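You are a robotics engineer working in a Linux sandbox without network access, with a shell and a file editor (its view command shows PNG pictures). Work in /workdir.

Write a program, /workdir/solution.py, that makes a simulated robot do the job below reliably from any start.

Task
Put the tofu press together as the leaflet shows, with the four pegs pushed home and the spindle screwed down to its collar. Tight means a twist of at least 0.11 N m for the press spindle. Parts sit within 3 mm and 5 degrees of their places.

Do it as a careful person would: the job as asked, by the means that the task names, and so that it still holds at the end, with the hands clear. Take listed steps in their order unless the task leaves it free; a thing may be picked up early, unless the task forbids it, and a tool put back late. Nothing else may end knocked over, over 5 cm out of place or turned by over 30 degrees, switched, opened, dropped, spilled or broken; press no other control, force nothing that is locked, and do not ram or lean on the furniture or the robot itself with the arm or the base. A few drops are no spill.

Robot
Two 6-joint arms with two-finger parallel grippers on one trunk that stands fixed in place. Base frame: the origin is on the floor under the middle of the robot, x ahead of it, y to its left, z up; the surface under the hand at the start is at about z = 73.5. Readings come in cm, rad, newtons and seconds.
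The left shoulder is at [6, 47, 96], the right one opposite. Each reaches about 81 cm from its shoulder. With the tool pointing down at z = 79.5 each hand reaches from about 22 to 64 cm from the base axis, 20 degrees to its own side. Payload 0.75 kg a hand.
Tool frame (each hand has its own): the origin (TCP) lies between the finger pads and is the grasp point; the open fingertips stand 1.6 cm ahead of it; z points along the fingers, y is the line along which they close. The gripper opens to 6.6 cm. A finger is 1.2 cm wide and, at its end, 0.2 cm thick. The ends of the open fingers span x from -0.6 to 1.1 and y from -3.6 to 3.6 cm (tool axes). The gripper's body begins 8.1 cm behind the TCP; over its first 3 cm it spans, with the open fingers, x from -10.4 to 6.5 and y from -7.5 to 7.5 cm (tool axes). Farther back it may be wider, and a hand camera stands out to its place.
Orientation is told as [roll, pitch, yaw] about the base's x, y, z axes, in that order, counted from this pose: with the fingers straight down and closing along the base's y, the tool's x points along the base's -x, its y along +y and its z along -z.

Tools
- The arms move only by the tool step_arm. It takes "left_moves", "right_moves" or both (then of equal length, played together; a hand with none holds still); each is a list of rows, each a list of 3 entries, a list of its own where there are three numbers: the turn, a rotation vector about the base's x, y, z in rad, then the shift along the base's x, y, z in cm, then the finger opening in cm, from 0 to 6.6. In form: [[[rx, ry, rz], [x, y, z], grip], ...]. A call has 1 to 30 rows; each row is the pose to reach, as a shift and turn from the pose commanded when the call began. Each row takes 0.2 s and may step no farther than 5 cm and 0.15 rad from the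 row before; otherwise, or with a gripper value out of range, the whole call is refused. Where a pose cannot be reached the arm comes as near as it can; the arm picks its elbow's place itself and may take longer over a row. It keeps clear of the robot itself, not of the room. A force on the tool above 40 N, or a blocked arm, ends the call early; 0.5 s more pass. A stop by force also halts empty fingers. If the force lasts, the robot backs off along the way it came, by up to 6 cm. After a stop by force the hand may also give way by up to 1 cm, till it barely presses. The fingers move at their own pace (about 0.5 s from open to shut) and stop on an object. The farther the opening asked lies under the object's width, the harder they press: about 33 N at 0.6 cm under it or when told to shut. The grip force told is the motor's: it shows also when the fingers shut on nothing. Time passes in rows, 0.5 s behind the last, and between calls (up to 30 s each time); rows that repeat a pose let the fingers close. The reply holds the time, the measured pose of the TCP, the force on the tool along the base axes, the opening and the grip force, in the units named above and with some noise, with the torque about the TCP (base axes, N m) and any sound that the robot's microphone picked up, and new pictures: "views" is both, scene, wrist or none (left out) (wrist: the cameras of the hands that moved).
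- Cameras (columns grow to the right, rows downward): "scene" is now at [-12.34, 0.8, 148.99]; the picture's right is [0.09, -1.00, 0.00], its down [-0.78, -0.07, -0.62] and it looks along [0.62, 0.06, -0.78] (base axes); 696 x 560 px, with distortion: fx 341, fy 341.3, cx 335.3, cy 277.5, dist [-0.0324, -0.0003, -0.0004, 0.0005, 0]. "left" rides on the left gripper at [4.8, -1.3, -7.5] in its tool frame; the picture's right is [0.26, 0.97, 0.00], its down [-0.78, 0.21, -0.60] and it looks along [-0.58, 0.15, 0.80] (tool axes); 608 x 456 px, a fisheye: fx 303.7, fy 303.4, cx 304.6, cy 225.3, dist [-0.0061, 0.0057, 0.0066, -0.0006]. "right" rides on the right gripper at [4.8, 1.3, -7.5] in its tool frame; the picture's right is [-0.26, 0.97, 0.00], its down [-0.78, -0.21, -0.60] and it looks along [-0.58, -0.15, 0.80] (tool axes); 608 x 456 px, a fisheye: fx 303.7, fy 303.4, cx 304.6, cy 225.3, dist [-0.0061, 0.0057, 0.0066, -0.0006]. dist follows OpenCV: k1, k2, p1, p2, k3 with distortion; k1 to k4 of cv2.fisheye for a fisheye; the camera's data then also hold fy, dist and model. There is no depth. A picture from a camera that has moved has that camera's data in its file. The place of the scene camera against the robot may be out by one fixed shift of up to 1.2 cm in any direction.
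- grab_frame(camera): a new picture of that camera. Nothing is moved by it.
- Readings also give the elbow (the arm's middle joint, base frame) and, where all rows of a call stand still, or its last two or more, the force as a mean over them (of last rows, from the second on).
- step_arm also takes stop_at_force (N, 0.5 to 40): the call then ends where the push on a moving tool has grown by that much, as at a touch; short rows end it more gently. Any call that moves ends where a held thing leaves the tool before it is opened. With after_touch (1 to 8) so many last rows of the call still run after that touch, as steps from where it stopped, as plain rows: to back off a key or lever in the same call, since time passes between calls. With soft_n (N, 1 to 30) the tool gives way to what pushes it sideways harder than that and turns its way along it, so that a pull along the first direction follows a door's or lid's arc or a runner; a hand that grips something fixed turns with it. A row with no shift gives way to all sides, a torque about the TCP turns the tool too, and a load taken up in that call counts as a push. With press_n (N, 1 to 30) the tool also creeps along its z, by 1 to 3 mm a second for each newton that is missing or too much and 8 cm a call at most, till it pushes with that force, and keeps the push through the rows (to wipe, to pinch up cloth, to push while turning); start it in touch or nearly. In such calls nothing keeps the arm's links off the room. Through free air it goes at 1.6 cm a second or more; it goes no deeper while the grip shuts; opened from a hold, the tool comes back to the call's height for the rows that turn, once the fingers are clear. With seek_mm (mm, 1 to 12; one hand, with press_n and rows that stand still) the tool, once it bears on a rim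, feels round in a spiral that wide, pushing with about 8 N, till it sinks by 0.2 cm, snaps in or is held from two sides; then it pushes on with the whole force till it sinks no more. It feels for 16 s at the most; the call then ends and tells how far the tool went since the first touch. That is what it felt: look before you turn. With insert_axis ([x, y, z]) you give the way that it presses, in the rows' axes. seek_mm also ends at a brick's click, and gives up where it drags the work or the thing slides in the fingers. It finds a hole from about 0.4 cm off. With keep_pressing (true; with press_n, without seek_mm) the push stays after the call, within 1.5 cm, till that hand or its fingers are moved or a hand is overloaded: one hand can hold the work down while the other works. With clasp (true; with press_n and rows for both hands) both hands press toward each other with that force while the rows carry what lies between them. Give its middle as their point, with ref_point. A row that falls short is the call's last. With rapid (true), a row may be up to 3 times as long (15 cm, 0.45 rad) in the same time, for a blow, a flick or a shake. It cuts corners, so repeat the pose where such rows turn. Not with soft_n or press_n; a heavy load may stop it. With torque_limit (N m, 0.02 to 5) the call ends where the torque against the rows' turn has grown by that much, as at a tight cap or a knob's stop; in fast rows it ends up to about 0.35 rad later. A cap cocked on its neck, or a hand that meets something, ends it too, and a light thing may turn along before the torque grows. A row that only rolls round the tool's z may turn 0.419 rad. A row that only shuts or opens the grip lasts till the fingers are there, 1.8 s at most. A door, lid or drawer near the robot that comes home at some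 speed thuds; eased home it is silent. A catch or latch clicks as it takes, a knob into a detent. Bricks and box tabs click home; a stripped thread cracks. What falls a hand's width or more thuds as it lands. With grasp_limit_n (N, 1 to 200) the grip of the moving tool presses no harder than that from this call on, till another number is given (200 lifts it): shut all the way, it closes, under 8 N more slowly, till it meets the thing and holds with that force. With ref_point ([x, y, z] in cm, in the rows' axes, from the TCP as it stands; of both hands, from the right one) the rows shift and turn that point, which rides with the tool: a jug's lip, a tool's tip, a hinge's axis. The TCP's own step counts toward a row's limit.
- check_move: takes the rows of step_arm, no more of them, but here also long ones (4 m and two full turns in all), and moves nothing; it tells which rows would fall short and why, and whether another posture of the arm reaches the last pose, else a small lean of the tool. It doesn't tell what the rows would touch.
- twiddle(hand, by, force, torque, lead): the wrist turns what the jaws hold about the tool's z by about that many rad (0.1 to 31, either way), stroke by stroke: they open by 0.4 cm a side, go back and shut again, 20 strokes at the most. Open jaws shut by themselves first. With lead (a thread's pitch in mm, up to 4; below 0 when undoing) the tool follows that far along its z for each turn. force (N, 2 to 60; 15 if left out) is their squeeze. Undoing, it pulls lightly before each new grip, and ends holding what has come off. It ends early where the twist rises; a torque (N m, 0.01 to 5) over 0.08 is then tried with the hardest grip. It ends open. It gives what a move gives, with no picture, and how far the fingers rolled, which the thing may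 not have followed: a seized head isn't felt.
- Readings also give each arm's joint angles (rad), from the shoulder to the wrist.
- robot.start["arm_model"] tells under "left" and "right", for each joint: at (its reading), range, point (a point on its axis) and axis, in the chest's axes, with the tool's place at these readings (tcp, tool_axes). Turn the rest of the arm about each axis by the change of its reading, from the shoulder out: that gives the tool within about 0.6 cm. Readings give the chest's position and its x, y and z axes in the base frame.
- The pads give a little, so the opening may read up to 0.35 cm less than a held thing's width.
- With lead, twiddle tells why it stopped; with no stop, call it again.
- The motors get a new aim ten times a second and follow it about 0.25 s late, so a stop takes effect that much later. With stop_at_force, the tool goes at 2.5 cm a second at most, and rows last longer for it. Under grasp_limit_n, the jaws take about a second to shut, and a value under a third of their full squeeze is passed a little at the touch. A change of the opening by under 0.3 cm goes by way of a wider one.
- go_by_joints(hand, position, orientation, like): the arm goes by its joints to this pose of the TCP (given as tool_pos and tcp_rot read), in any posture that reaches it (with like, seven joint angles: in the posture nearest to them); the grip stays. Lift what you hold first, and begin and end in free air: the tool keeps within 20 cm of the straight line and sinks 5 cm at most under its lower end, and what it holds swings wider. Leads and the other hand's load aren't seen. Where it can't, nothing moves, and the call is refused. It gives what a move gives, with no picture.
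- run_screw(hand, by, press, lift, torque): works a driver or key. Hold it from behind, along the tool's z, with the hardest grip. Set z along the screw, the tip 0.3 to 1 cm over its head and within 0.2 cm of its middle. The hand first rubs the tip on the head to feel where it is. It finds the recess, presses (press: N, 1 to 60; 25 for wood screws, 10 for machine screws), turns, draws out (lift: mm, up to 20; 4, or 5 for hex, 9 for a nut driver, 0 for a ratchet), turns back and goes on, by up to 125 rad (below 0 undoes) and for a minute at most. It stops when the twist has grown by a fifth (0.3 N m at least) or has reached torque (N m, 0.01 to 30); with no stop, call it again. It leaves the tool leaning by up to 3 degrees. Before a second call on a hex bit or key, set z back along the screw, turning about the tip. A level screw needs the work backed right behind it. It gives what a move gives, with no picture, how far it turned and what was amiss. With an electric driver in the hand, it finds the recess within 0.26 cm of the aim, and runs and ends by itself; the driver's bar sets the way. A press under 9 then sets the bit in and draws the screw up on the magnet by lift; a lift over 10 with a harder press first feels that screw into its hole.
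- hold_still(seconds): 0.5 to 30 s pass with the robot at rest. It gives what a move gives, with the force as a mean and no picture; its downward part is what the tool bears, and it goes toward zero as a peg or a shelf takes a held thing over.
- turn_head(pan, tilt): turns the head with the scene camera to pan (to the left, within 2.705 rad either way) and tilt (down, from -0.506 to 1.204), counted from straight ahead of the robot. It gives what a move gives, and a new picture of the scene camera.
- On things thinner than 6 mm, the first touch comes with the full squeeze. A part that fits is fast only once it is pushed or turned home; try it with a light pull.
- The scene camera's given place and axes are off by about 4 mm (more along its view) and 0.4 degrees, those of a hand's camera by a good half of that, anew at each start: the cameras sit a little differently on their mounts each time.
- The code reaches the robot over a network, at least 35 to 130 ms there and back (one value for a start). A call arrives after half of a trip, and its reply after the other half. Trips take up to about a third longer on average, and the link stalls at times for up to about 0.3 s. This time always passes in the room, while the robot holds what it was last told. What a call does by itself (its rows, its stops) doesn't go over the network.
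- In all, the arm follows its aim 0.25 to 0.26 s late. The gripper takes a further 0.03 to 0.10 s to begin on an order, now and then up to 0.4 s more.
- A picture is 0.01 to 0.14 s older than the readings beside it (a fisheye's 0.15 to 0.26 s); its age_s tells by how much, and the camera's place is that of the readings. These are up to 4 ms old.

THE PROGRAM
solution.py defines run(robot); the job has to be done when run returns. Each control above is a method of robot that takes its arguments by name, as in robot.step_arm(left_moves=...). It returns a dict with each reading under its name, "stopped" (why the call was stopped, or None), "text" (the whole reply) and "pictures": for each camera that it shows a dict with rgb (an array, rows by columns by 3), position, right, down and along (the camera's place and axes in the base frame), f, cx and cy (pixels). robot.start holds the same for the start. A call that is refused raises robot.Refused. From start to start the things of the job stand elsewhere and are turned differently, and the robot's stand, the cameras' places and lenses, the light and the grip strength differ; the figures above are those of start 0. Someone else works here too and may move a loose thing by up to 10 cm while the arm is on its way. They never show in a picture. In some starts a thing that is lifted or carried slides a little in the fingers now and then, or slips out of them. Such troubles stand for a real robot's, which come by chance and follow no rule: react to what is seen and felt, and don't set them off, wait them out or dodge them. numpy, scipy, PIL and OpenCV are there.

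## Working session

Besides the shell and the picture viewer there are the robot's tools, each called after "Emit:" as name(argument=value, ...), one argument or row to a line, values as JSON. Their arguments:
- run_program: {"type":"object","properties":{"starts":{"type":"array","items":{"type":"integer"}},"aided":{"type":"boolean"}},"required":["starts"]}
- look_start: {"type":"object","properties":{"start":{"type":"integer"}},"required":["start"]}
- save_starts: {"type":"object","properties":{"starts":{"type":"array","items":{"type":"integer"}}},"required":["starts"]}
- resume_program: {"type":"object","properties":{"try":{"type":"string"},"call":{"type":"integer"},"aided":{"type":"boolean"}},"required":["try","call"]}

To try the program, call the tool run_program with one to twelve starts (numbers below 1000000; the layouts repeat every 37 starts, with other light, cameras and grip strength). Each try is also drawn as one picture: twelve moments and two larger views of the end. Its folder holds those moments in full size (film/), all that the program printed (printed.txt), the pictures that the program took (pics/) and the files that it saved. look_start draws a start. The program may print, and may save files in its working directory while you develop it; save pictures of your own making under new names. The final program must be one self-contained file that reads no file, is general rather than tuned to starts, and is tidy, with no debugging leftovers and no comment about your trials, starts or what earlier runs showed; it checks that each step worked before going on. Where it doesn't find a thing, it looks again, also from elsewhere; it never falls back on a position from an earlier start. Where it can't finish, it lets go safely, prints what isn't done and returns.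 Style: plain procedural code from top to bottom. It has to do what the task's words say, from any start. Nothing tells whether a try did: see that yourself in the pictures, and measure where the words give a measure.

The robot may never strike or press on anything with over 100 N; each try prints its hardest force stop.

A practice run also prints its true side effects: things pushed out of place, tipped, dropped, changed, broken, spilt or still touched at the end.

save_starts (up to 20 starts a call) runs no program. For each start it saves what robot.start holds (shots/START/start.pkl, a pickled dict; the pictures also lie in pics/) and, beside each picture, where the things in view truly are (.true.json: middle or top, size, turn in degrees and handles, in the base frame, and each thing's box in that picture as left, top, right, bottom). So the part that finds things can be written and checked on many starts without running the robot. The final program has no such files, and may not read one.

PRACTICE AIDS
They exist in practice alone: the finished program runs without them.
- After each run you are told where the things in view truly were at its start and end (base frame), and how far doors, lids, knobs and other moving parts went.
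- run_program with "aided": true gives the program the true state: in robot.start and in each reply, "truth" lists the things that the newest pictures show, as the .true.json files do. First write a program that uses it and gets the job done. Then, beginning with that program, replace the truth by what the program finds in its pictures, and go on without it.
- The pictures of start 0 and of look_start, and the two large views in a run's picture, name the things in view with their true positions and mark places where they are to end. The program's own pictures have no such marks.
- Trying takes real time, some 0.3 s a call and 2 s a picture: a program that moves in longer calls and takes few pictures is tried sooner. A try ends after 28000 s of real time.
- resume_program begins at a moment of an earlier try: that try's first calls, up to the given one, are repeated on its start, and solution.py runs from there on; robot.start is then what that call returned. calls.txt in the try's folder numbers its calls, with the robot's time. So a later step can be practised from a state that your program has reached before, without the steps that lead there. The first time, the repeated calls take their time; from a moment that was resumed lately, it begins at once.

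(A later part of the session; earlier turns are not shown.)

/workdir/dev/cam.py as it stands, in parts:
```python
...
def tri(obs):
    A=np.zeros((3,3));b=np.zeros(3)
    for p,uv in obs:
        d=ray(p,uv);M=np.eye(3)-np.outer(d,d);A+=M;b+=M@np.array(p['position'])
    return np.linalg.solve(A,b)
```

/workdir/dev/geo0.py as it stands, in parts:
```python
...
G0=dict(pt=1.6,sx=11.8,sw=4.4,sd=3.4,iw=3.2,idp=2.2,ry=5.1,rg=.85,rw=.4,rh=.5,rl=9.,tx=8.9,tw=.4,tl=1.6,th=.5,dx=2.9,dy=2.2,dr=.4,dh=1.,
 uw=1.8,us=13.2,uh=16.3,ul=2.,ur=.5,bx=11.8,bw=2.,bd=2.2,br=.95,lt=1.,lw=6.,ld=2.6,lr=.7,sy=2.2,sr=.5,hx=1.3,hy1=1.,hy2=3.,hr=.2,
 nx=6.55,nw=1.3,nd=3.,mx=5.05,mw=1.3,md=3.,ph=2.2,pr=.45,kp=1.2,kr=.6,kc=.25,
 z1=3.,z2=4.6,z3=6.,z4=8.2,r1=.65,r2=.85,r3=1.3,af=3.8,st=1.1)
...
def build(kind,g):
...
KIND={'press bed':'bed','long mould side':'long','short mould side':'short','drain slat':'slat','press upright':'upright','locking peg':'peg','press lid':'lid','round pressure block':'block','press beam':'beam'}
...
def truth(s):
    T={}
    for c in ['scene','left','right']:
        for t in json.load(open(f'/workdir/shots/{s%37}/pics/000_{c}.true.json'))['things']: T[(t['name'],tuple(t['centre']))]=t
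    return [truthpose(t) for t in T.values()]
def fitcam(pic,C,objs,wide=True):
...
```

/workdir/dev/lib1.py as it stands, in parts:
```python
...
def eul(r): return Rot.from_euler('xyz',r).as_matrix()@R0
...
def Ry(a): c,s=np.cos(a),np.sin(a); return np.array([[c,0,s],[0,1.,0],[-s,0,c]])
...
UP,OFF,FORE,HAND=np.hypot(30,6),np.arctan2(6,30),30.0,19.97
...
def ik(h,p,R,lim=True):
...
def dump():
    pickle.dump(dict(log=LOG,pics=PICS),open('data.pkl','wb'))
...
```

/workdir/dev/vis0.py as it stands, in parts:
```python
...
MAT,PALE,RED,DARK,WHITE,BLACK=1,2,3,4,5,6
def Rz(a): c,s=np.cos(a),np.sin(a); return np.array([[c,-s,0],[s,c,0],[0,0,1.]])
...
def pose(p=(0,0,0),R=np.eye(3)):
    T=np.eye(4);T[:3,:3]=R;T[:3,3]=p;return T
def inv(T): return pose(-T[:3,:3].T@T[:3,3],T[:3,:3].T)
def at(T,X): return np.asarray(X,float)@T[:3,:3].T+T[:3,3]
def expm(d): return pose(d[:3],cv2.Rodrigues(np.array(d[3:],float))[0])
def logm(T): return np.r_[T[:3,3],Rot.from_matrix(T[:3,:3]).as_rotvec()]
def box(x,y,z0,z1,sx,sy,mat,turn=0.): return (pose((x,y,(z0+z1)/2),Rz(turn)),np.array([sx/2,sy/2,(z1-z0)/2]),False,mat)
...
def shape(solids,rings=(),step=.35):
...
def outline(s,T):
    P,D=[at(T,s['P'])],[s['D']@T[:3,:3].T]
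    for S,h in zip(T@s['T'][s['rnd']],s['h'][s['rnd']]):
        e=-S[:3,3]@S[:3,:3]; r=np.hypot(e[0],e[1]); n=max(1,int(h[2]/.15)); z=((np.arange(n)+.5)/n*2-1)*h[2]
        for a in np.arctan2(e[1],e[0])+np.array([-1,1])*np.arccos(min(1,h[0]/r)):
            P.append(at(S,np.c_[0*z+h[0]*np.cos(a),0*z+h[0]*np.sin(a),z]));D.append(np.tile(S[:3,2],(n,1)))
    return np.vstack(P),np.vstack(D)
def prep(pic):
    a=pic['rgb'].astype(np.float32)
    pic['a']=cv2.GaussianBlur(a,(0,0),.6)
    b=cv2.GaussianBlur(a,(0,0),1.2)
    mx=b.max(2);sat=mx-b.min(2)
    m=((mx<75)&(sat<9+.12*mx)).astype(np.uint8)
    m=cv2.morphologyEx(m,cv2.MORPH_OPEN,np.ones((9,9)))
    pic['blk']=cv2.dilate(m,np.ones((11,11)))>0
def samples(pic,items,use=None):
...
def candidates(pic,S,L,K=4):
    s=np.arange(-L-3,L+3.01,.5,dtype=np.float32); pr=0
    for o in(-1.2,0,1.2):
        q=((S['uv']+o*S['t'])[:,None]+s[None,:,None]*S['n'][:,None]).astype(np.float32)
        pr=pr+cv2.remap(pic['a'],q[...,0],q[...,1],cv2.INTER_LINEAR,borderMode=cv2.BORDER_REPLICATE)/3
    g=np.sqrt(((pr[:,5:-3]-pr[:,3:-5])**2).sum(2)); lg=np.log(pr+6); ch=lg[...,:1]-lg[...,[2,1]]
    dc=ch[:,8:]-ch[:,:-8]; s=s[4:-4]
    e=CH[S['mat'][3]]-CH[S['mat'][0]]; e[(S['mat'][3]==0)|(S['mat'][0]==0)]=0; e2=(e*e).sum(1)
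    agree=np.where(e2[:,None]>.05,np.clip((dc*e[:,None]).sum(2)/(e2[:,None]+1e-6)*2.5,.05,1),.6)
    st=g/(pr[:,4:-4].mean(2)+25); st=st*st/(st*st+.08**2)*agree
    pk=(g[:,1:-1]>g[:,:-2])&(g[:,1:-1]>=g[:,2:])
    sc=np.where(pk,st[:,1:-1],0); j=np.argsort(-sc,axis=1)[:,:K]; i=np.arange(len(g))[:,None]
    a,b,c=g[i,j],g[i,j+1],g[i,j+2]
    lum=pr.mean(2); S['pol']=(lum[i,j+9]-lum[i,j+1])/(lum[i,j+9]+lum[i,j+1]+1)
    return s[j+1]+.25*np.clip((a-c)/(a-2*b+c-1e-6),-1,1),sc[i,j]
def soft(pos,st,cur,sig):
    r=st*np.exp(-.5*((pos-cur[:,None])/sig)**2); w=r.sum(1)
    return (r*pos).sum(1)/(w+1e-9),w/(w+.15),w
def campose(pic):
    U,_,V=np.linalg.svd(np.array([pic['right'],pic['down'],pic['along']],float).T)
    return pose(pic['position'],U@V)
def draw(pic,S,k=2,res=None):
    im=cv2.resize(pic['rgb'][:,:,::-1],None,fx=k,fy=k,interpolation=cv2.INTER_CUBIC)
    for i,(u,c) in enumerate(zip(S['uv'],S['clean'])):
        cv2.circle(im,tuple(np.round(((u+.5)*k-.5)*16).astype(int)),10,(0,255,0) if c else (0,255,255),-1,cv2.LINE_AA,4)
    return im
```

View /workdir/dev/a.png

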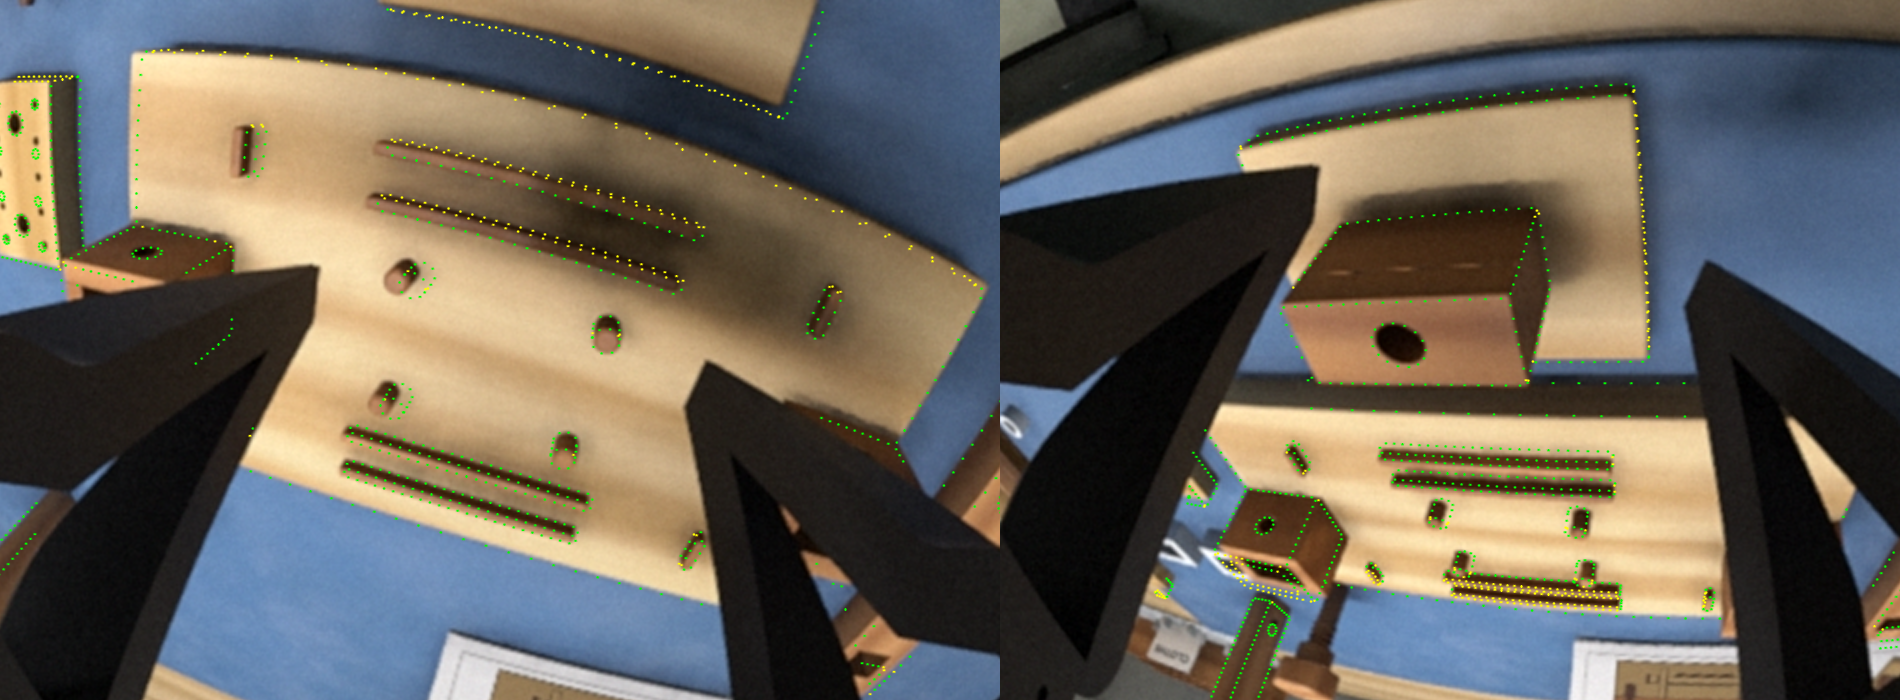

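```bash
cd /workdir; cat > dev/ba.py <<'E'
import sys; sys.path.insert(0,'/workdir/dev')
from geo0 import *
import pickle,time,os
from scipy.spatial import cKDTree
mat=shape([box(48,0,73.5,74.7,300,300,MAT)]); mat['P']=mat['P'][:0];mat['D']=mat['D'][:0]
KINDS=list(set(KIND.values()))+['spindle']
def load():
    F=[]
    for run,s,sel in [('004_start0',0,range(7,27)),('005_start1',1,0),('005_start2',2,0),('005_start5',5,0),('005_start6',6,range(11)),('006_start0',0,range(13)),('006_start2',2,0)]:
        d=pickle.load(open(f'/workdir/runs/{run}/data.pkl','rb'))
        for i,p in enumerate(d['pics']):
            if sel and i not in sel: continue
            prep(p['pic']); F.append(dict(p,run=run,s=s,i=i,C0=campose(p['pic'])))
    return F
def step(F,OB,g,L,sig,free=None):
    SH={k:build(k,g) for k in KINDS}; keys=list(g)
    dep={k:[] for k in KINDS}
    for j,n in enumerate(keys):
        for k in KINDS:
            s2=build(k,dict(g,**{n:g[n]+1e-4}))
            if s2['P'].shape!=SH[k]['P'].shape or np.abs(s2['P']-SH[k]['P']).max()>0: dep[k].append((j,s2))
    off={};n=len(keys)+1
    for s in OB:
        for i in range(len(OB[s])): off[s,i]=n;n+=3
    H=np.zeros((n,n));b=np.zeros(n);tot=np.zeros(2)
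    for f in F:
        ob=OB[f['s']];pic=f['pic'];it=[(SH[k],inv(f['C'])@T) for k,T in ob]+[(mat,inv(f['C']))]
        S=samples(pic,it);pos,st=candidates(pic,S,L);pol=np.tanh(S['pol']*3);pos=pos-BIAS[0]*pol
        y,w,_=soft(pos,st,0*pos[:,0],sig);w=w*np.where(S['clean'],1,.2 if L>4 else .005)*np.minimum(1,S['ln']*.35/4)**2
        J=np.zeros((len(y),n));r=st*np.exp(-.5*(pos/sig)**2);J[:,len(keys)]=(r*pol).sum(1)/(r.sum(1)+1e-9)
        for i,(k,T) in enumerate(ob):
            m=S['own']==i
            if not m.any():continue
            Tc=it[i][1];N=S['N'][m]@Tc[:3,:3];X=at(inv(Tc),S['P'][m]);Nw=N@T[:3,:3].T;Xw=X@T[:3,:3].T
            J[m,off[f['s'],i]:off[f['s'],i]+3]=np.c_[Nw[:,:2],np.cross(Xw,Nw)[:,2]]
            for j,s2 in dep[k]:
                P2=outline(s2,Tc)[0];d,ix=cKDTree(P2).query(S['P'][m]);J[m,j]=((P2[ix]-S['P'][m])*S['N'][m]).sum(1)/1e-4*(d<1e-3)
        Jc=-np.c_[S['N'],np.cross(S['P'],S['N'])];A=np.linalg.inv((Jc.T*w)@Jc+np.diag([10,10,10,1e3,1e3,1e3]));B=(Jc.T*w)@J;c=(Jc.T*w)@y
        H+=(J.T*w)@J-B.T@A@B;b+=(J.T*w)@y-B.T@A@c;f['lin']=(A,B,c);tot+=[(w*y*y).sum(),w.sum()]
        f['q']=(w.sum()/(S['clean']*np.minimum(1,S['ln']*.35/4)**2).sum(),w.sum())
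    pr=np.r_[np.full(len(keys),30.),1e9 if L>4 else 1,np.tile([3e3,3e3,3e4],len(off))]
    for (s,i),o in off.items():
        if OB[s][i][0]=='spindle':pr[o:o+3]=10
        if OB[s][i][0]=='bed':pr[o:o+3]=1e9
    d=np.linalg.solve(H+np.diag(pr),b)
    for j,k in enumerate(keys):g[k]+=d[j]
    BIAS[0]+=d[len(keys)]
    for (s,i),o in off.items():
        k,T=OB[s][i];OB[s][i]=(k,pose(T[:3,3]+[d[o],d[o+1],0],Rz(d[o+2])@T[:3,:3]))
    for f in F:
        A,B,c=f.pop('lin');f['C']=f['C']@expm(A@(c-B@d))
    print(L,sig,np.sqrt(tot[0]/tot[1]),tot[1],BIAS,flush=True)
    return dict(zip(keys,np.sqrt(np.diag(np.linalg.inv(H+np.diag(pr))))))
BIAS=[0]
if __name__=='__main__':
    g=dict(G0,dx=3.1,tx=9.1,ry=5.,hx=1.4,hy2=2.9,sx=11.9);F=load();OB={f['s']:truth(f['s']) for f in F}
    def allcam():
        SH={k:build(k,g) for k in KINDS}
        for f in F: f['C']=fitcam(f['pic'],f['C0'],[(SH[k],T) for k,T in OB[f['s']]]+[(mat,np.eye(4))],f['cam']!='scene')[0]
    allcam()
    for L,sig in[(7,3),(7,2.5),(6,2),(5,1.5),(5,1.5),(5,1)]: step(F,OB,g,L,sig)
    allcam()
    for L,sig in[(7,3),(6,2),(5,1.5),(4,1),(4,1),(3,.7),(3,.6),(3,.6),(3,.5)]: sd=step(F,OB,g,L,sig)
    print(' '.join(f'{k}={v:.3f}({sd[k]*1000:.0f})' for k,v in g.items()))
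    print(' '.join(f"{f['run'][2:]}.{f['i']}:{f['q'][0]:.2f}" for f in F if f['q'][0]<.5))
    pickle.dump((g,OB,[f['C'] for f in F],BIAS),open('/workdir/dev/ba.pkl','wb'))
E
time python3 dev/ba.py
```

```text
7 3 1.2420922477005856 43190.060325381215 [np.float64(-3.2686010327895934e-06)]
7 2.5 0.8403966087549648 41826.63608259875 [np.float64(-6.271465229109788e-06)]
6 2 0.6881039973641652 41055.22607375563 [np.float64(-9.079851535352052e-06)]
5 1.5 0.6009039250110483 40080.83740969539 [np.float64(-1.1802439458555053e-05)]
5 1.5 0.5436562053230221 40770.24401499787 [np.float64(-1.4615774285049576e-05)]
5 1 0.49799345313890264 38978.404598656554 [np.float64(-1.7438202273043148e-05)]
7 3 0.7366676194362042 42697.626745726615 [np.float64(-2.0705014172186966e-05)]
6 2 0.5646800416383485 41307.08718216387 [np.float64(-2.366288416115828e-05)]
5 1.5 0.5220659544087366 40793.409080032994 [np.float64(-2.664196018184718e-05)]
4 1 0.4650983756698474 37039.8599819712 [np.float64(-0.2972787009121966)]
4 1 0.42274835515798803 37300.5185786332 [np.float64(-0.32344578672799007)]
3 0.7 0.37614090778781334 36077.35720023685 [np.float64(-0.3328011624383333)]
3 0.6 0.3507823596937622 35567.61749588893 [np.float64(-0.33402106209610594)]
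3 0.6 0.34749095572310224 35567.65751422868 [np.float64(-0.33494944725761744)]
3 0.5 0.32266261291612375 34619.539324249476 [np.float64(-0.3330096153174978)]
pt=1.948(3) sx=11.565(3) sw=4.668(4) sd=3.680(4) iw=3.141(7) idp=2.122(6) ry=5.040(2) rg=0.822(1) rw=0.526(4) rh=0.240(6) rl=9.124(17) tx=8.933(3) tw=0.348(6) tl=1.562(10) th=0.729(7) dx=3.121(3) dy=2.212(3) dr=0.390(2) dh=1.073(6) uw=1.764(8) us=12.989(10) uh=16.672(18) ul=2.060(9) ur=0.450(5) bx=11.527(5) bw=1.960(8) bd=2.136(10) br=0.972(4) lt=1.100(6) lw=5.996(9) ld=2.796(6) lr=0.670(5) sy=2.199(6) sr=0.448(4) hx=1.400(3) hy1=1.498(5) hy2=2.998(5) hr=0.175(2) nx=6.544(5) nw=1.211(8) nd=3.021(15) mx=5.072(6) mw=1.233(11) md=3.049(14) ph=2.201(9) pr=0.401(3) kp=0.993(14) kr=0.549(44) kc=0.318(15) z1=3.000(183) z2=4.600(183) z3=6.000(183) z4=8.200(183) r1=0.650(183) r2=0.850(183) r3=1.300(183) af=3.800(183) st=1.078(3)
6_start0.8:0.50
real	1m58.871s
user	2m46.371s
sys	0m3.099s
```

```bash
cd /workdir; python3 - <<'E'
s=open('dev/vis0.py').read()
s=s.replace("pic['a']=cv2.GaussianBlur(a,(0,0),.6)","pic['lin']=cv2.GaussianBlur((a/255)**2.2,(0,0),.6); pic['a']=pic['lin']**(1/2.2)*255")
s=s.replace("cv2.remap(pic['a'],q","cv2.remap(pic['lin'],q")
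s=s.replace("    g=np.sqrt(((pr[:,5:-3]-pr[:,3:-5])**2).sum(2)); lg","    g=np.sqrt(((pr[:,5:-3]-pr[:,3:-5])**2).sum(2)); pr=pr**(1/2.2)*255; g2=np.sqrt(((pr[:,5:-3]-pr[:,3:-5])**2).sum(2)); lg")
s=s.replace("st=g/(pr","st=g2/(pr").replace("(a-2*b+c-1e-6)","(a-2*b+c-1e-9)")
open('dev/vis0.py','w').write(s)
E
cat > dev/ba2.py <<'E'
from ba import *
g,OB,Cs,_=pickle.load(open('/workdir/dev/ba.pkl','rb'));F=load()
for f,C in zip(F,Cs):f['C']=C
from cam import tri
get=lambda r,i:[f for f in F if f['run']==r and f['i']==i][0]
def P(f):C=f['C'];return dict(f['pic'],position=C[:3,3],right=C[:3,0],down=C[:3,1],along=C[:3,2])
fl=lambda u,v:(607-u,455-v)
a,b,c=P(get('006_start0',6)),P(get('006_start0',7)),P(get('004_start0',26))
foot=tri([(a,fl(925-608,333)),(b,fl(1584-1216,380)),(c,fl(1529-1216,1246-912))]);print(foot)
print(tri([(a,fl(903-608,183)),(b,fl(1556-1216,183)),(c,fl(1514-1216,1114-912))]))
OB[100]=OB[0]+[('spindle',pose([foot[0],foot[1],74.7]))]
F=[f for f in F if not(f['run']=='006_start0' and f['i']>7)]
for f in F:
    if f['s']==0:f['s']=100
g.update(rw=.4,rh=.5,z4=8.6)
for L,sig in[(7,3),(7,3),(7,2),(5,1.5),(5,1.5),(4,1),(4,1),(3,.7),(3,.6),(3,.5)]: sd=step(F,OB,g,L,sig)
print(' '.join(f'{k}={v:.3f}({sd[k]*1000:.0f})' for k,v in g.items()))
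pickle.dump((g,OB,{(f['run'],f['i']):f['C'] for f in F},BIAS),open('/workdir/dev/ba2.pkl','wb'))
SH={k:build(k,g) for k in KINDS}
def show(f,x,y,w=200,h=150):
    S=samples(f['pic'],[(SH[k],inv(f['C'])@T) for k,T in OB[f['s']]]+[(mat,inv(f['C']))]);return draw(f['pic'],S,3)[y*3:(y+h)*3,x*3:(x+w)*3]
cv2.imwrite('/workdir/dev/a.png',np.vstack([np.hstack([show(get('006_start0',7),180,60,h=230),show(get('006_start0',6),220,100,h=230),show(get('004_start0',25),190,100,h=230)]),np.hstack([show(get('005_start2',9),230,280),show(get('006_start0',2),210,130),show(get('005_start2',10),240,110)])]))
E
cd dev; time python3 ba2.py
```

```text
[ 58.28336083 -33.20753216  74.86026668]
[ 58.54729334 -33.256336    83.2521084 ]
7 3 0.773191769885929 43611.29773970532 [np.float64(2.2147180891253524e-08)]
7 3 0.7128617784497663 42853.83815252773 [np.float64(9.658885730823527e-08)]
7 2 0.5831262991314026 41487.33545348271 [np.float64(9.112979819524527e-07)]
5 1.5 0.5372366002650166 41025.74185597946 [np.float64(2.011579001742922e-06)]
5 1.5 0.5323325085609902 41185.102605164306 [np.float64(3.1208123163722782e-06)]
4 1 0.47981433270957635 37510.34239946093 [np.float64(0.09041773327607412)]
4 1 0.4597752767656285 37519.50809534961 [np.float64(0.10161284818717521)]
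3 0.7 0.39088193036592206 36361.20705015198 [np.float64(0.10874558064718845)]
3 0.6 0.3364065493616482 36628.28613456442 [np.float64(0.1053735671072574)]
3 0.5 0.3107609229742973 35922.69084515433 [np.float64(0.10217669237433198)]
pt=1.976(3) sx=11.575(3) sw=4.668(4) sd=3.687(4) iw=3.146(7) idp=2.126(6) ry=5.093(2) rg=0.823(1) rw=0.336(2) rh=0.662(4) rl=8.992(10) tx=8.939(3) tw=0.346(6) tl=1.558(10) th=0.691(7) dx=3.124(3) dy=2.217(3) dr=0.391(2) dh=1.045(6) uw=1.771(12) us=12.976(14) uh=16.708(26) ul=2.054(10) ur=0.450(6) bx=11.535(5) bw=1.957(9) bd=2.132(10) br=0.973(4) lt=1.115(6) lw=6.003(9) ld=2.791(7) lr=0.672(5) sy=2.199(6) sr=0.456(4) hx=1.398(3) hy1=1.498(5) hy2=2.998(5) hr=0.183(2) nx=6.535(5) nw=1.214(8) nd=3.026(15) mx=5.070(6) mw=1.229(11) md=3.054(14) ph=2.205(9) pr=0.403(3) kp=1.002(14) kr=0.575(53) kc=0.310(18) z1=2.851(26) z2=4.400(15) z3=5.937(17) z4=8.486(10) r1=0.742(6) r2=0.828(9) r3=0.879(13) af=3.823(10) st=1.085(3)
real	0m50.773s
user	1m17.870s
sys	0m0.539s
```

View /workdir/dev/a.png

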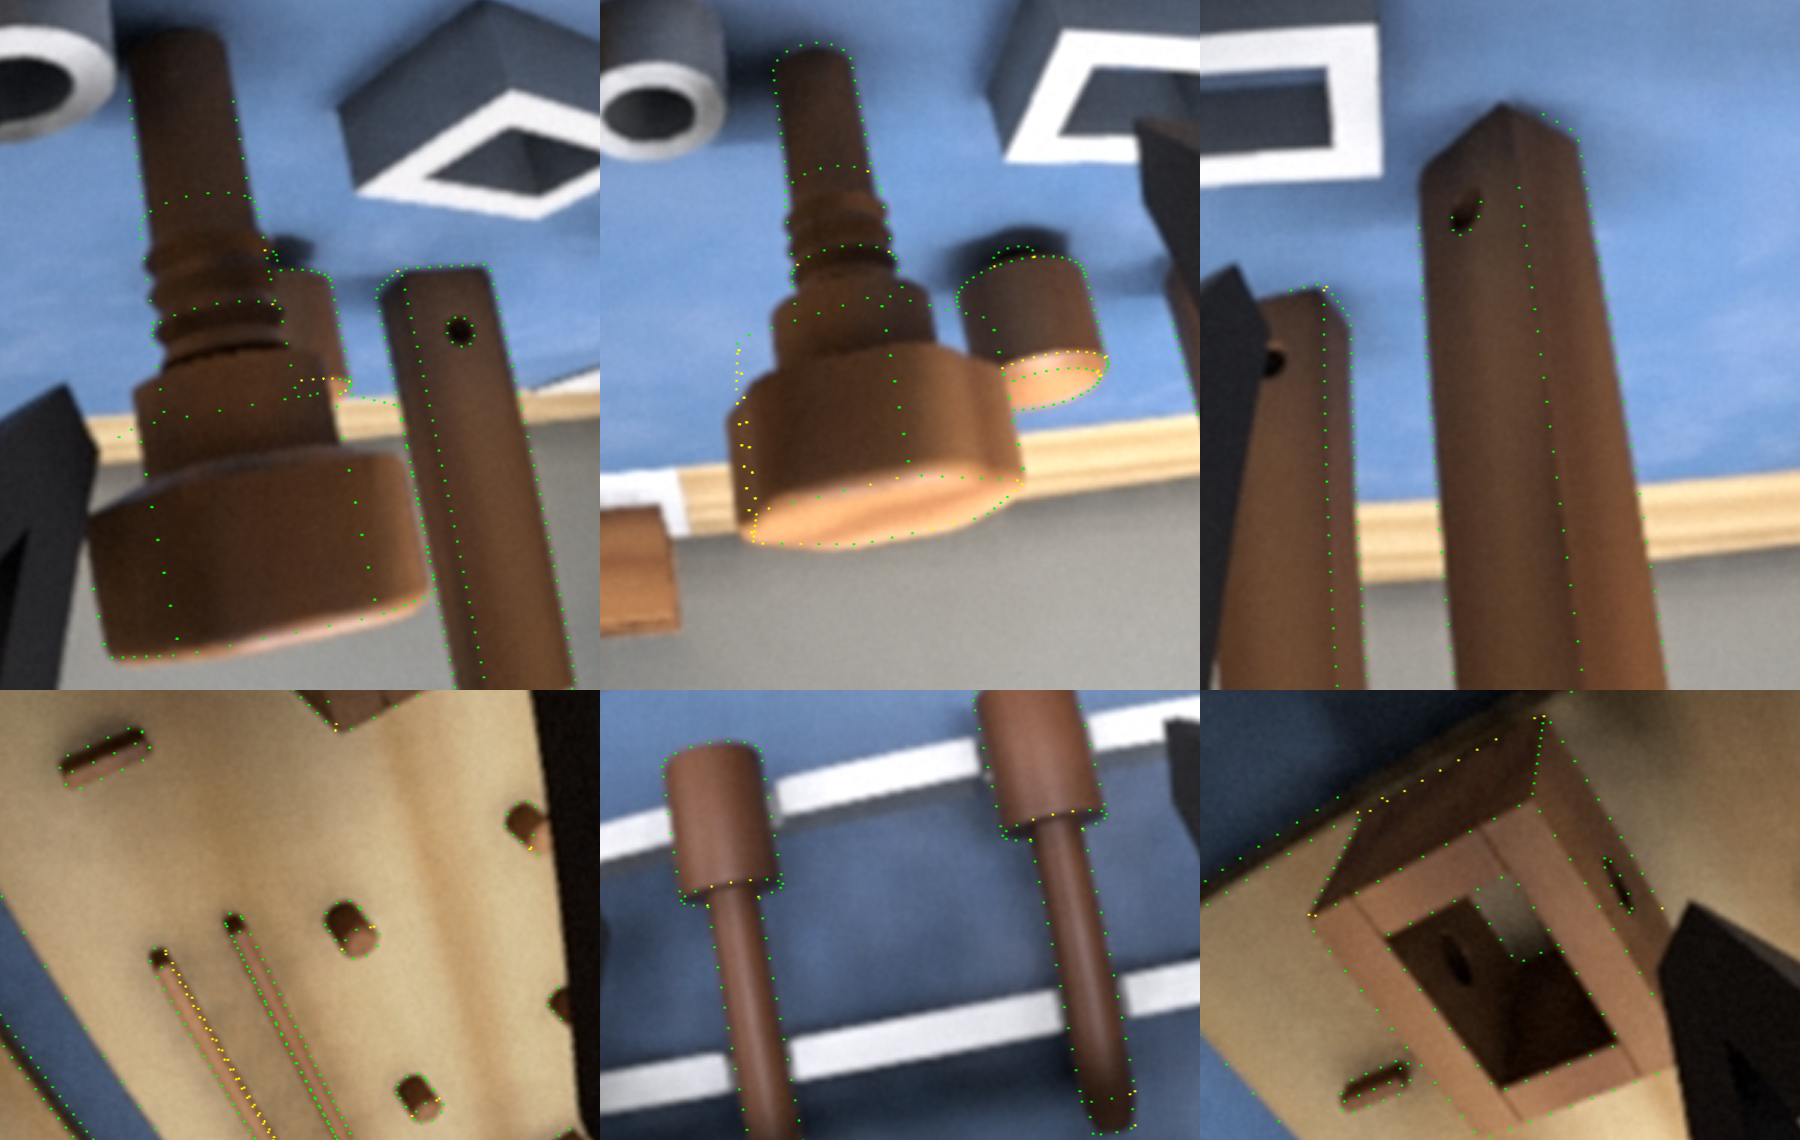

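```bash
cd /workdir/dev; cat > err.py <<'E'
from ba import *
import lib1
from lib1 import ik,fk,eul
np.set_printoptions(suppress=True,linewidth=200,precision=2)
g,OB,Cs,_=pickle.load(open('ba2.pkl','rb'));F=load()
D=[]
for f in F:
    h=f['cam']
    if h=='scene' or (f['run'],f['i']) not in Cs: continue
    r=f['last'];T0=pose(r[h+'_tool_pos'],eul(r[h+'_tcp_rot']));M=inv(T0)@f['C0'];T=Cs[f['run'],f['i']]@inv(M)
    q0=ik(h,T0[:3,3],T0[:3,:3],False);q=ik(h,T[:3,3],T[:3,:3],False)
    D.append((f['run'],h,q0,T0,T,M))
    if f['run'] in('005_start2','005_start5','006_start2','006_start0'):print(f['run'],h[0],q0,None if q is None else ((q-q0)*1000).round(0),logm(inv(T0)@T)*[10,10,10,57.3,57.3,57.3])
for h in('left','right'):
    print(np.mean([d[5] for d in D if d[1]==h],0).round(4).tolist(),np.std([d[5] for d in D if d[1]==h],0).max())
pickle.dump(D,open('err.pkl','wb'))
E
python3 err.py
```

```text
005_start2 l [ 0.36  0.45  1.78 -1.    1.54 -0.52] [ 21.  32. -30. -52.  35.  14.] [-1.31 -9.3  -7.31  2.6   2.92  0.13]
005_start2 l [-0.02  0.19  1.92 -0.54  1.1  -0.49] [ 36.  22. -23. -52.  38.  33.] [-4.93 -2.12 -4.4   2.14  2.45 -1.19]
005_start2 l [-0.41  0.6   1.27  0.02  1.61 -1.14] [ 35.   3. -14. -51.  27.  36.] [-3.58  4.64 -2.77  0.74  3.67  0.35]
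005_start2 l [-0.35  0.53  1.47 -0.48  1.33 -0.71] [ 33.  12. -15. -51.  37.  33.] [-2.76  1.29 -6.39  1.85  2.98 -0.36]
005_start2 l [-0.67  0.8   0.78 -0.47  1.39 -1.44] [ 32.  -1. -10. -62.  29.  29.] [ -2.56  -0.81 -11.57   0.28   3.28  -0.18]
005_start2 l [-0.85  0.78  1.05 -0.04  1.14 -0.8 ] [ 31.   3. -13. -60.  33.  37.] [-3.25  6.27 -2.89  1.22  2.86 -0.99]
005_start2 l [-0.75  1.1   0.42 -0.03  1.7   1.03] [  22.   44. -109.  -48.   69.   19.] [ 2.18  1.91 -7.37  1.56 -2.34  0.51]
005_start2 l [-0.74  1.14  0.28 -0.    1.65  1.96] [ 20.  -4.   2. -50.  18.  23.] [ 0.72 -4.1  -2.08 -0.23 -2.92  0.43]
005_start2 l [-0.89  0.67  1.45  0.65  1.1   0.93] [ 24.   2.  -4. -47.  16.  23.] [ 5.21 -5.91  5.94  2.74 -1.2  -1.11]
005_start2 l [-0.63  0.88  0.94  0.02  1.49  1.81] [ 20.   3.  -9. -48.  26.  22.] [ 0.11 -3.29 -1.11  0.34 -3.15 -0.07]
005_start2 l [-1.05  0.46  1.74  0.    0.71 -0.6 ] [ 33.  -4.  -0. -65.  27.  44.] [-0.32  8.25 -1.79  1.    2.21 -2.1 ]
005_start2 l [-0.86  0.7   1.32 -0.46  1.23 -1.18] [ 33.  -7.   9. -59.  25.  39.] [-1.59  2.47 -8.41  0.74  3.5  -0.57]
005_start2 l [-0.68  0.51  1.52 -0.54  0.93 -0.79] [ 34.   6.  -8. -60.  36.  37.] [-4.92  0.76 -5.87  1.19  2.6  -1.51]
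005_start2 l [-0.68  0.5   1.53 -0.56  0.91 -0.8 ] [ 37.   7.  -9. -56.  42.  41.] [-6.68  2.19 -6.53  0.86  2.55 -1.34]
005_start5 l [ 0.37  0.41  1.77 -0.98  1.54 -0.51] [  0.  32. -35. -12.  24. -13.] [-3.37 -5.37 -0.27 -0.02  1.42 -0.61]
005_start5 l [-0.01  0.2   1.92 -0.54  1.1  -0.48] [  7.  20. -30.  -8.  29.  -2.] [-2.75 -3.57 -1.41  0.08  1.16 -0.43]
005_start5 l [-0.41  0.6   1.27  0.02  1.62 -1.14] [ 10.  17. -30.  -4.  26.   7.] [-4.01 -0.24 -1.45 -0.5   0.7  -0.15]
005_start5 l [-0.48  0.51  1.51 -0.45  1.34 -0.66] [  9.  16. -27.  -6.  28.   2.] [-2.78 -0.57 -2.78 -0.1   0.95 -0.13]
005_start5 l [-0.73  0.98  0.44 -0.38  1.36 -1.83] [  12.   69. -143.   -5.   88.  -20.] [-4.37 -2.33 -2.97 -0.97  0.08 -0.26]
005_start5 l [-0.87  1.12  0.4  -0.03  1.45 -0.82] None [-4.25 -1.17 -5.64  0.18  0.47 -0.29]
005_start5 l [-0.84  1.09  0.47  0.15  1.42  1.47] [  6.  -6.   3. -13.  19.   1.] [ 1.75 -3.33 -2.47  1.02 -0.6  -0.39]
005_start5 l [-0.64  1.16  0.3  -0.42  1.35 -2.47] None [-2.42 -3.11 -6.23 -0.79 -0.44  0.01]
005_start5 l [-0.88  1.1   0.58  0.52  1.66  1.58] [  8. -21.  32. -13.  -1.  -7.] [ 2.44 -4.85  0.12  0.66 -0.81 -0.41]
005_start5 l [-0.66  1.19  0.3   0.03  1.73  2.68] [ 12. -49.  92.  -9. -24.   7.] [-3.28 -7.44 -1.55 -0.04 -1.22 -0.17]
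005_start5 l [-1.03  0.48  1.64  0.01  0.83  0.22] [  3.  -0.  -6. -14.  19.   0.] [ 1.15 -1.19 -1.48  0.73  0.6  -0.66]
005_start5 l [-0.84  0.75  1.2  -0.48  1.35 -0.39] [  5.   6. -24.  -9.  29.  -4.] [ 0.35 -1.85 -4.77  0.37  0.83 -0.13]
005_start5 l [-0.7   0.74  1.1  -0.48  1.16 -0.13] [  5.  16. -35.  -8.  37.  -9.] [-1.28 -1.13 -1.96  0.43  1.06 -0.45]
005_start5 l [-0.7   0.73  1.09 -0.5   1.14 -0.14] [ 11.  16. -35.  -4.  37.  -4.] [-3.09  2.4  -3.37  0.24  0.85 -0.38]
006_start0 r [0.59 0.37 1.86 0.19 1.16 0.49] [ -3.   5.   4.   7. -11. -49.] [-1.07 -0.03  2.74 -0.4   0.05 -2.38]
006_start0 r [0.48 0.7  1.54 0.31 1.54 0.38] [ -1.   1.  10.   6. -15. -48.] [-1.12  0.13  3.34 -0.4  -0.1  -2.5 ]
006_start0 r [ 0.69  0.37  1.96 -0.11  1.01 -0.53] [ -2.   4.   8.   7. -15. -45.] [-0.32  0.9   3.57 -0.26 -0.37 -2.27]
006_start0 r [0.34 0.77 1.21 0.14 1.54 0.3 ] [  2.   0.  15.  -2. -24. -39.] [-1.63  0.26  4.86  0.03 -0.52 -2.22]
006_start0 r [ 0.45  0.42  1.91 -0.12  0.64  0.54] [ -5.  11.  -3.   5. -13. -45.] [-1.41 -0.37  4.04 -0.26 -0.13 -2.14]
006_start0 r [ 0.25  0.41  1.97  0.28  0.19 -0.32] [ -3.  11.  -5.  26. -10. -67.] [-0.47 -1.39  3.48  0.01 -0.3  -2.2 ]
006_start0 r [ 0.05  0.56  1.94  1.69  0.59 -2.24] [  3.   8.  -5.   6.  -4. -42.] [ 1.27 -0.25  2.67  0.09  0.14 -2.13]
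006_start2 l [-0.81  0.58  1.39  0.04  0.8  -0.12] [ 30.   5. -18. -61.  37.  37.] [ 1.    7.98 -1.29  1.79  1.6  -1.9 ]
006_start2 l [-0.8   0.59  1.37  0.05  0.81 -0.1 ] [ 28.   6. -20. -59.  35.  35.] [ 0.71  7.46 -0.8   1.8   1.46 -1.85]
006_start2 l [-0.78  0.61  1.35  0.08  0.84 -0.08] [ 29.   6. -19. -58.  33.  34.] [ 1.21  8.   -0.44  1.85  1.39 -1.86]
006_start2 l [-0.77  0.62  1.34  0.08  0.85 -0.07] [ 28.   7. -20. -60.  34.  36.] [ 1.48  7.13 -0.29  2.04  1.4  -1.72]
006_start2 l [-0.77  0.62  1.33  0.1   0.86 -0.06] [ 28.   7. -20. -61.  34.  36.] [ 1.61  6.87 -0.2   2.09  1.39 -1.71]
006_start2 l [-0.77  0.63  1.33  0.08  0.85 -0.07] [ 30.   7. -19. -61.  34.  37.] [ 1.68  8.21 -0.09  2.    1.42 -1.8 ]
006_start2 l [-0.78  0.63  1.34  0.06  0.83 -0.09] [ 30.   7. -20. -61.  35.  38.] [ 0.98  8.17 -0.33  1.95  1.45 -1.81]
006_start2 l [-0.79  0.62  1.36  0.05  0.81 -0.09] [ 29.   7. -20. -60.  36.  36.] [ 0.88  7.85 -0.65  1.88  1.48 -1.86]
[[0.2555, -0.7759, -0.5768, 4.7803], [0.9668, 0.2049, 0.1526, -1.2624], [-0.0002, -0.5966, 0.8025, -7.4981], [0.0, 0.0, 0.0, 1.0]] 0.03930470372716971
[[-0.2554, -0.7756, -0.5773, 4.8189], [0.9668, -0.2053, -0.1518, 1.2186], [-0.0008, -0.5969, 0.8023, -7.5383], [0.0, 0.0, 0.0, 1.0]] 0.03207533181727446
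```

```bash
cd /workdir/dev; cat > err2.py <<'E'
from geo0 import *
import pickle
from lib1 import SH,UP,OFF,FORE,HAND
np.set_printoptions(suppress=True,linewidth=200,precision=2)
D=pickle.load(open('err.pkl','rb'))
def axes(h,q):
    A=Rz(q[0]);B=A@Ry(q[1]+q[2]);C=B@Rz(q[3])@Ry(q[4]);e=SH[h]+UP*(A@Ry(q[1]+OFF))[:,2];w=e+FORE*B[:,2]
    return np.array([[0,0,1],A[:,1],A[:,1],B[:,2],C[:,1],C[:,2]]),np.array([SH[h],SH[h],e,w,w,w])
def grav(h,q,T):
    a,o=axes(h,q);M=[(.8,(o[1]+o[2])/2,1),(.7,(o[2]+o[3])/2,2),(.9,at(T,[-1,0,-11]),5)]
    return np.array([sum(np.cross(p-o[j],[0,0,-m*.0981])@a[j] for m,p,k in M if k>=j) for j in range(6)])
grp=sorted({(d[0][4:],d[1]) for d in D})
for mode in(0,1,2):
    A=[];b=[]
    for run,h,q,T0,T,M in D:
        a,o=axes(h,q);J=np.r_[np.cross(a,T0[:3,3]-o).T,a.T];R=T0[:3,:3];c=R@M[:3,3]
        Jm=np.block([[R,np.cross(R.T,-c).T],[0*R,R]])
        X=np.zeros((6,12*len(grp)+12));k=grp.index((run[4:],h))*12;X[:,k:k+12]=np.c_[J,Jm];t=grav(h,q,T0)
        if mode>0:X[:,-12:-6]=J*t
        if mode>1:X[:,-6:]=J*np.tanh(t/.05)
        A.append(X);b.append(np.r_[T[:3,3]-T0[:3,3],Rot.from_matrix(T[:3,:3]@R.T).as_rotvec()])
    A=np.array(A);b=np.array(b);w=np.array([10,10,10,300,300,300.]);pr=np.r_[np.tile([30]*6+[5,5,5,250,250,250],len(grp)),[100]*12]
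    x=np.linalg.lstsq(np.r_[(A*w[:,None]).reshape(-1,A.shape[2]),np.diag(pr)],np.r_[(b*w).ravel(),0*pr],rcond=None)[0]
    r=(b-A@x)*[10,10,10,57.3,57.3,57.3];print(mode,r.std(0),1.48*np.median(np.abs(r),0),np.abs(r).max(0),x[-12:]*1000)
for i,k in enumerate(grp):print(k,x[i*12:i*12+6]*1000,x[i*12+6:i*12+12]*[10,10,10,57,57,57])
for k in grp: print(k,np.mean([d[5][:3,3] for d in D if (d[0][4:],d[1])==k],0),np.std([d[5][:3,3] for d in D if (d[0][4:],d[1])==k],0))
E
python3 err2.py
```

```text
0 [1.   0.93 1.43 0.17 0.23 0.13] [0.71 0.83 0.93 0.15 0.17 0.13] [4.13 2.54 4.92 0.6  1.07 0.45] [-0. -0. -0. -0. -0. -0. -0. -0. -0. -0. -0. -0.]
1 [1.   0.93 1.24 0.16 0.22 0.11] [0.74 0.79 1.15 0.16 0.17 0.11] [4.23 2.48 3.66 0.51 0.92 0.41] [-0.   -1.68 -0.36  3.26 -1.12  2.09 -0.   -0.   -0.   -0.   -0.    0.  ]
2 [1.   0.93 1.24 0.16 0.21 0.12] [0.72 0.79 1.16 0.15 0.17 0.12] [4.25 2.49 3.65 0.51 0.91 0.42] [-0.   -1.69 -0.38  3.2  -1.91  0.12  0.    4.61  0.01  0.08  0.25  0.85]
('start0', 'left') [-24.2   12.2   -5.59  68.7    1.95 -10.12] [ 1.99 -1.38 -0.84 -0.25 -0.02  0.  ]
('start0', 'right') [ -2.16   8.44   2.4    3.56  -4.98 -42.45] [-0.5   0.14  2.8  -0.08 -0.14 -0.04]
('start1', 'left') [-17.76   5.41   3.    38.71 -13.1   35.13] [ 3.07 -1.2  -3.17 -0.19  0.03  0.03]
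('start2', 'left') [ 24.86  10.18  -2.02 -54.08  19.23  27.43] [-2.47  1.28 -1.75 -0.01  0.33  0.01]
('start5', 'left') [ 7.7  13.21 -8.95 -9.09 21.37  1.51] [-1.87 -2.56 -0.64  0.01 -0.08  0.03]
('start6', 'left') [-23.12   1.77  11.22  51.15 -20.32  -7.9 ] [ 0.55 -2.22 -5.03 -0.03 -0.13  0.01]
('start0', 'left') [ 4.79 -1.25 -7.51] [0.02 0.03 0.02]
('start0', 'right') [ 4.82  1.22 -7.54] [0.02 0.03 0.03]
('start1', 'left') [ 4.79 -1.26 -7.51] [0.02 0.02 0.03]
('start2', 'left') [ 4.78 -1.28 -7.49] [0.03 0.03 0.05]
('start5', 'left') [ 4.78 -1.25 -7.5 ] [0.03 0.02 0.04]
('start6', 'left') [ 4.77 -1.26 -7.49] [0.02 0.02 0.04]
```

```bash
cd /workdir/dev
cat > fr.py <<'E'
from lib1 import *
import glob
np.set_printoptions(suppress=True,linewidth=200,precision=2)
def axes(h,q):
    A=Rz(q[0]);B=A@Ry(q[1]+q[2]);C=B@Rz(q[3])@Ry(q[4]);e=SH[h]+UP*(A@Ry(q[1]+OFF))[:,2];w=e+FORE*B[:,2]
    return np.array([[0,0,1],A[:,1],A[:,1],B[:,2],C[:,1],C[:,2]]),np.array([SH[h],SH[h],e,w,w,w])
im=np.full((900,1800,3),255,np.uint8)
for ri,run in enumerate(['006_start2','006_start0','006_start3']):
    d=pickle.load(open(f'../runs/{run}/data.pkl','rb'));prev={}
    for l in d['log']:
        h=l['h'];r=l['r'];p=np.array(r[h+'_tool_pos']);q=ik(h,p,eul(r[h+'_tcp_rot']),False);qc=ik(h,l['p'],l['R'],False)
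        a,o=axes(h,q);t=np.cross(a,p-o)@r[h+'_force']/100+a@r[h+'_ft_torque'];dq=qc-prev.get(h,qc);prev[h]=qc
        for j in range(6):
            cv2.circle(im,(int(150+300*j+(qc-q)[j]*3000),int(150+300*ri-t[j]*[40,30,40,200,150,500][j])),3,(0,0,255) if dq[j]>0 else (255,0,0),-1 if h=='left' else 1)
for j in range(6):
    for i in range(3):
        cv2.rectangle(im,(300*j,300*i),(300*j+300,300*i+300),0);cv2.drawMarker(im,(300*j+150,300*i+150),(0,160,0),0,60)
cv2.imwrite('a.png',im)
E
python3 fr.py
```

```text
(no output)
```

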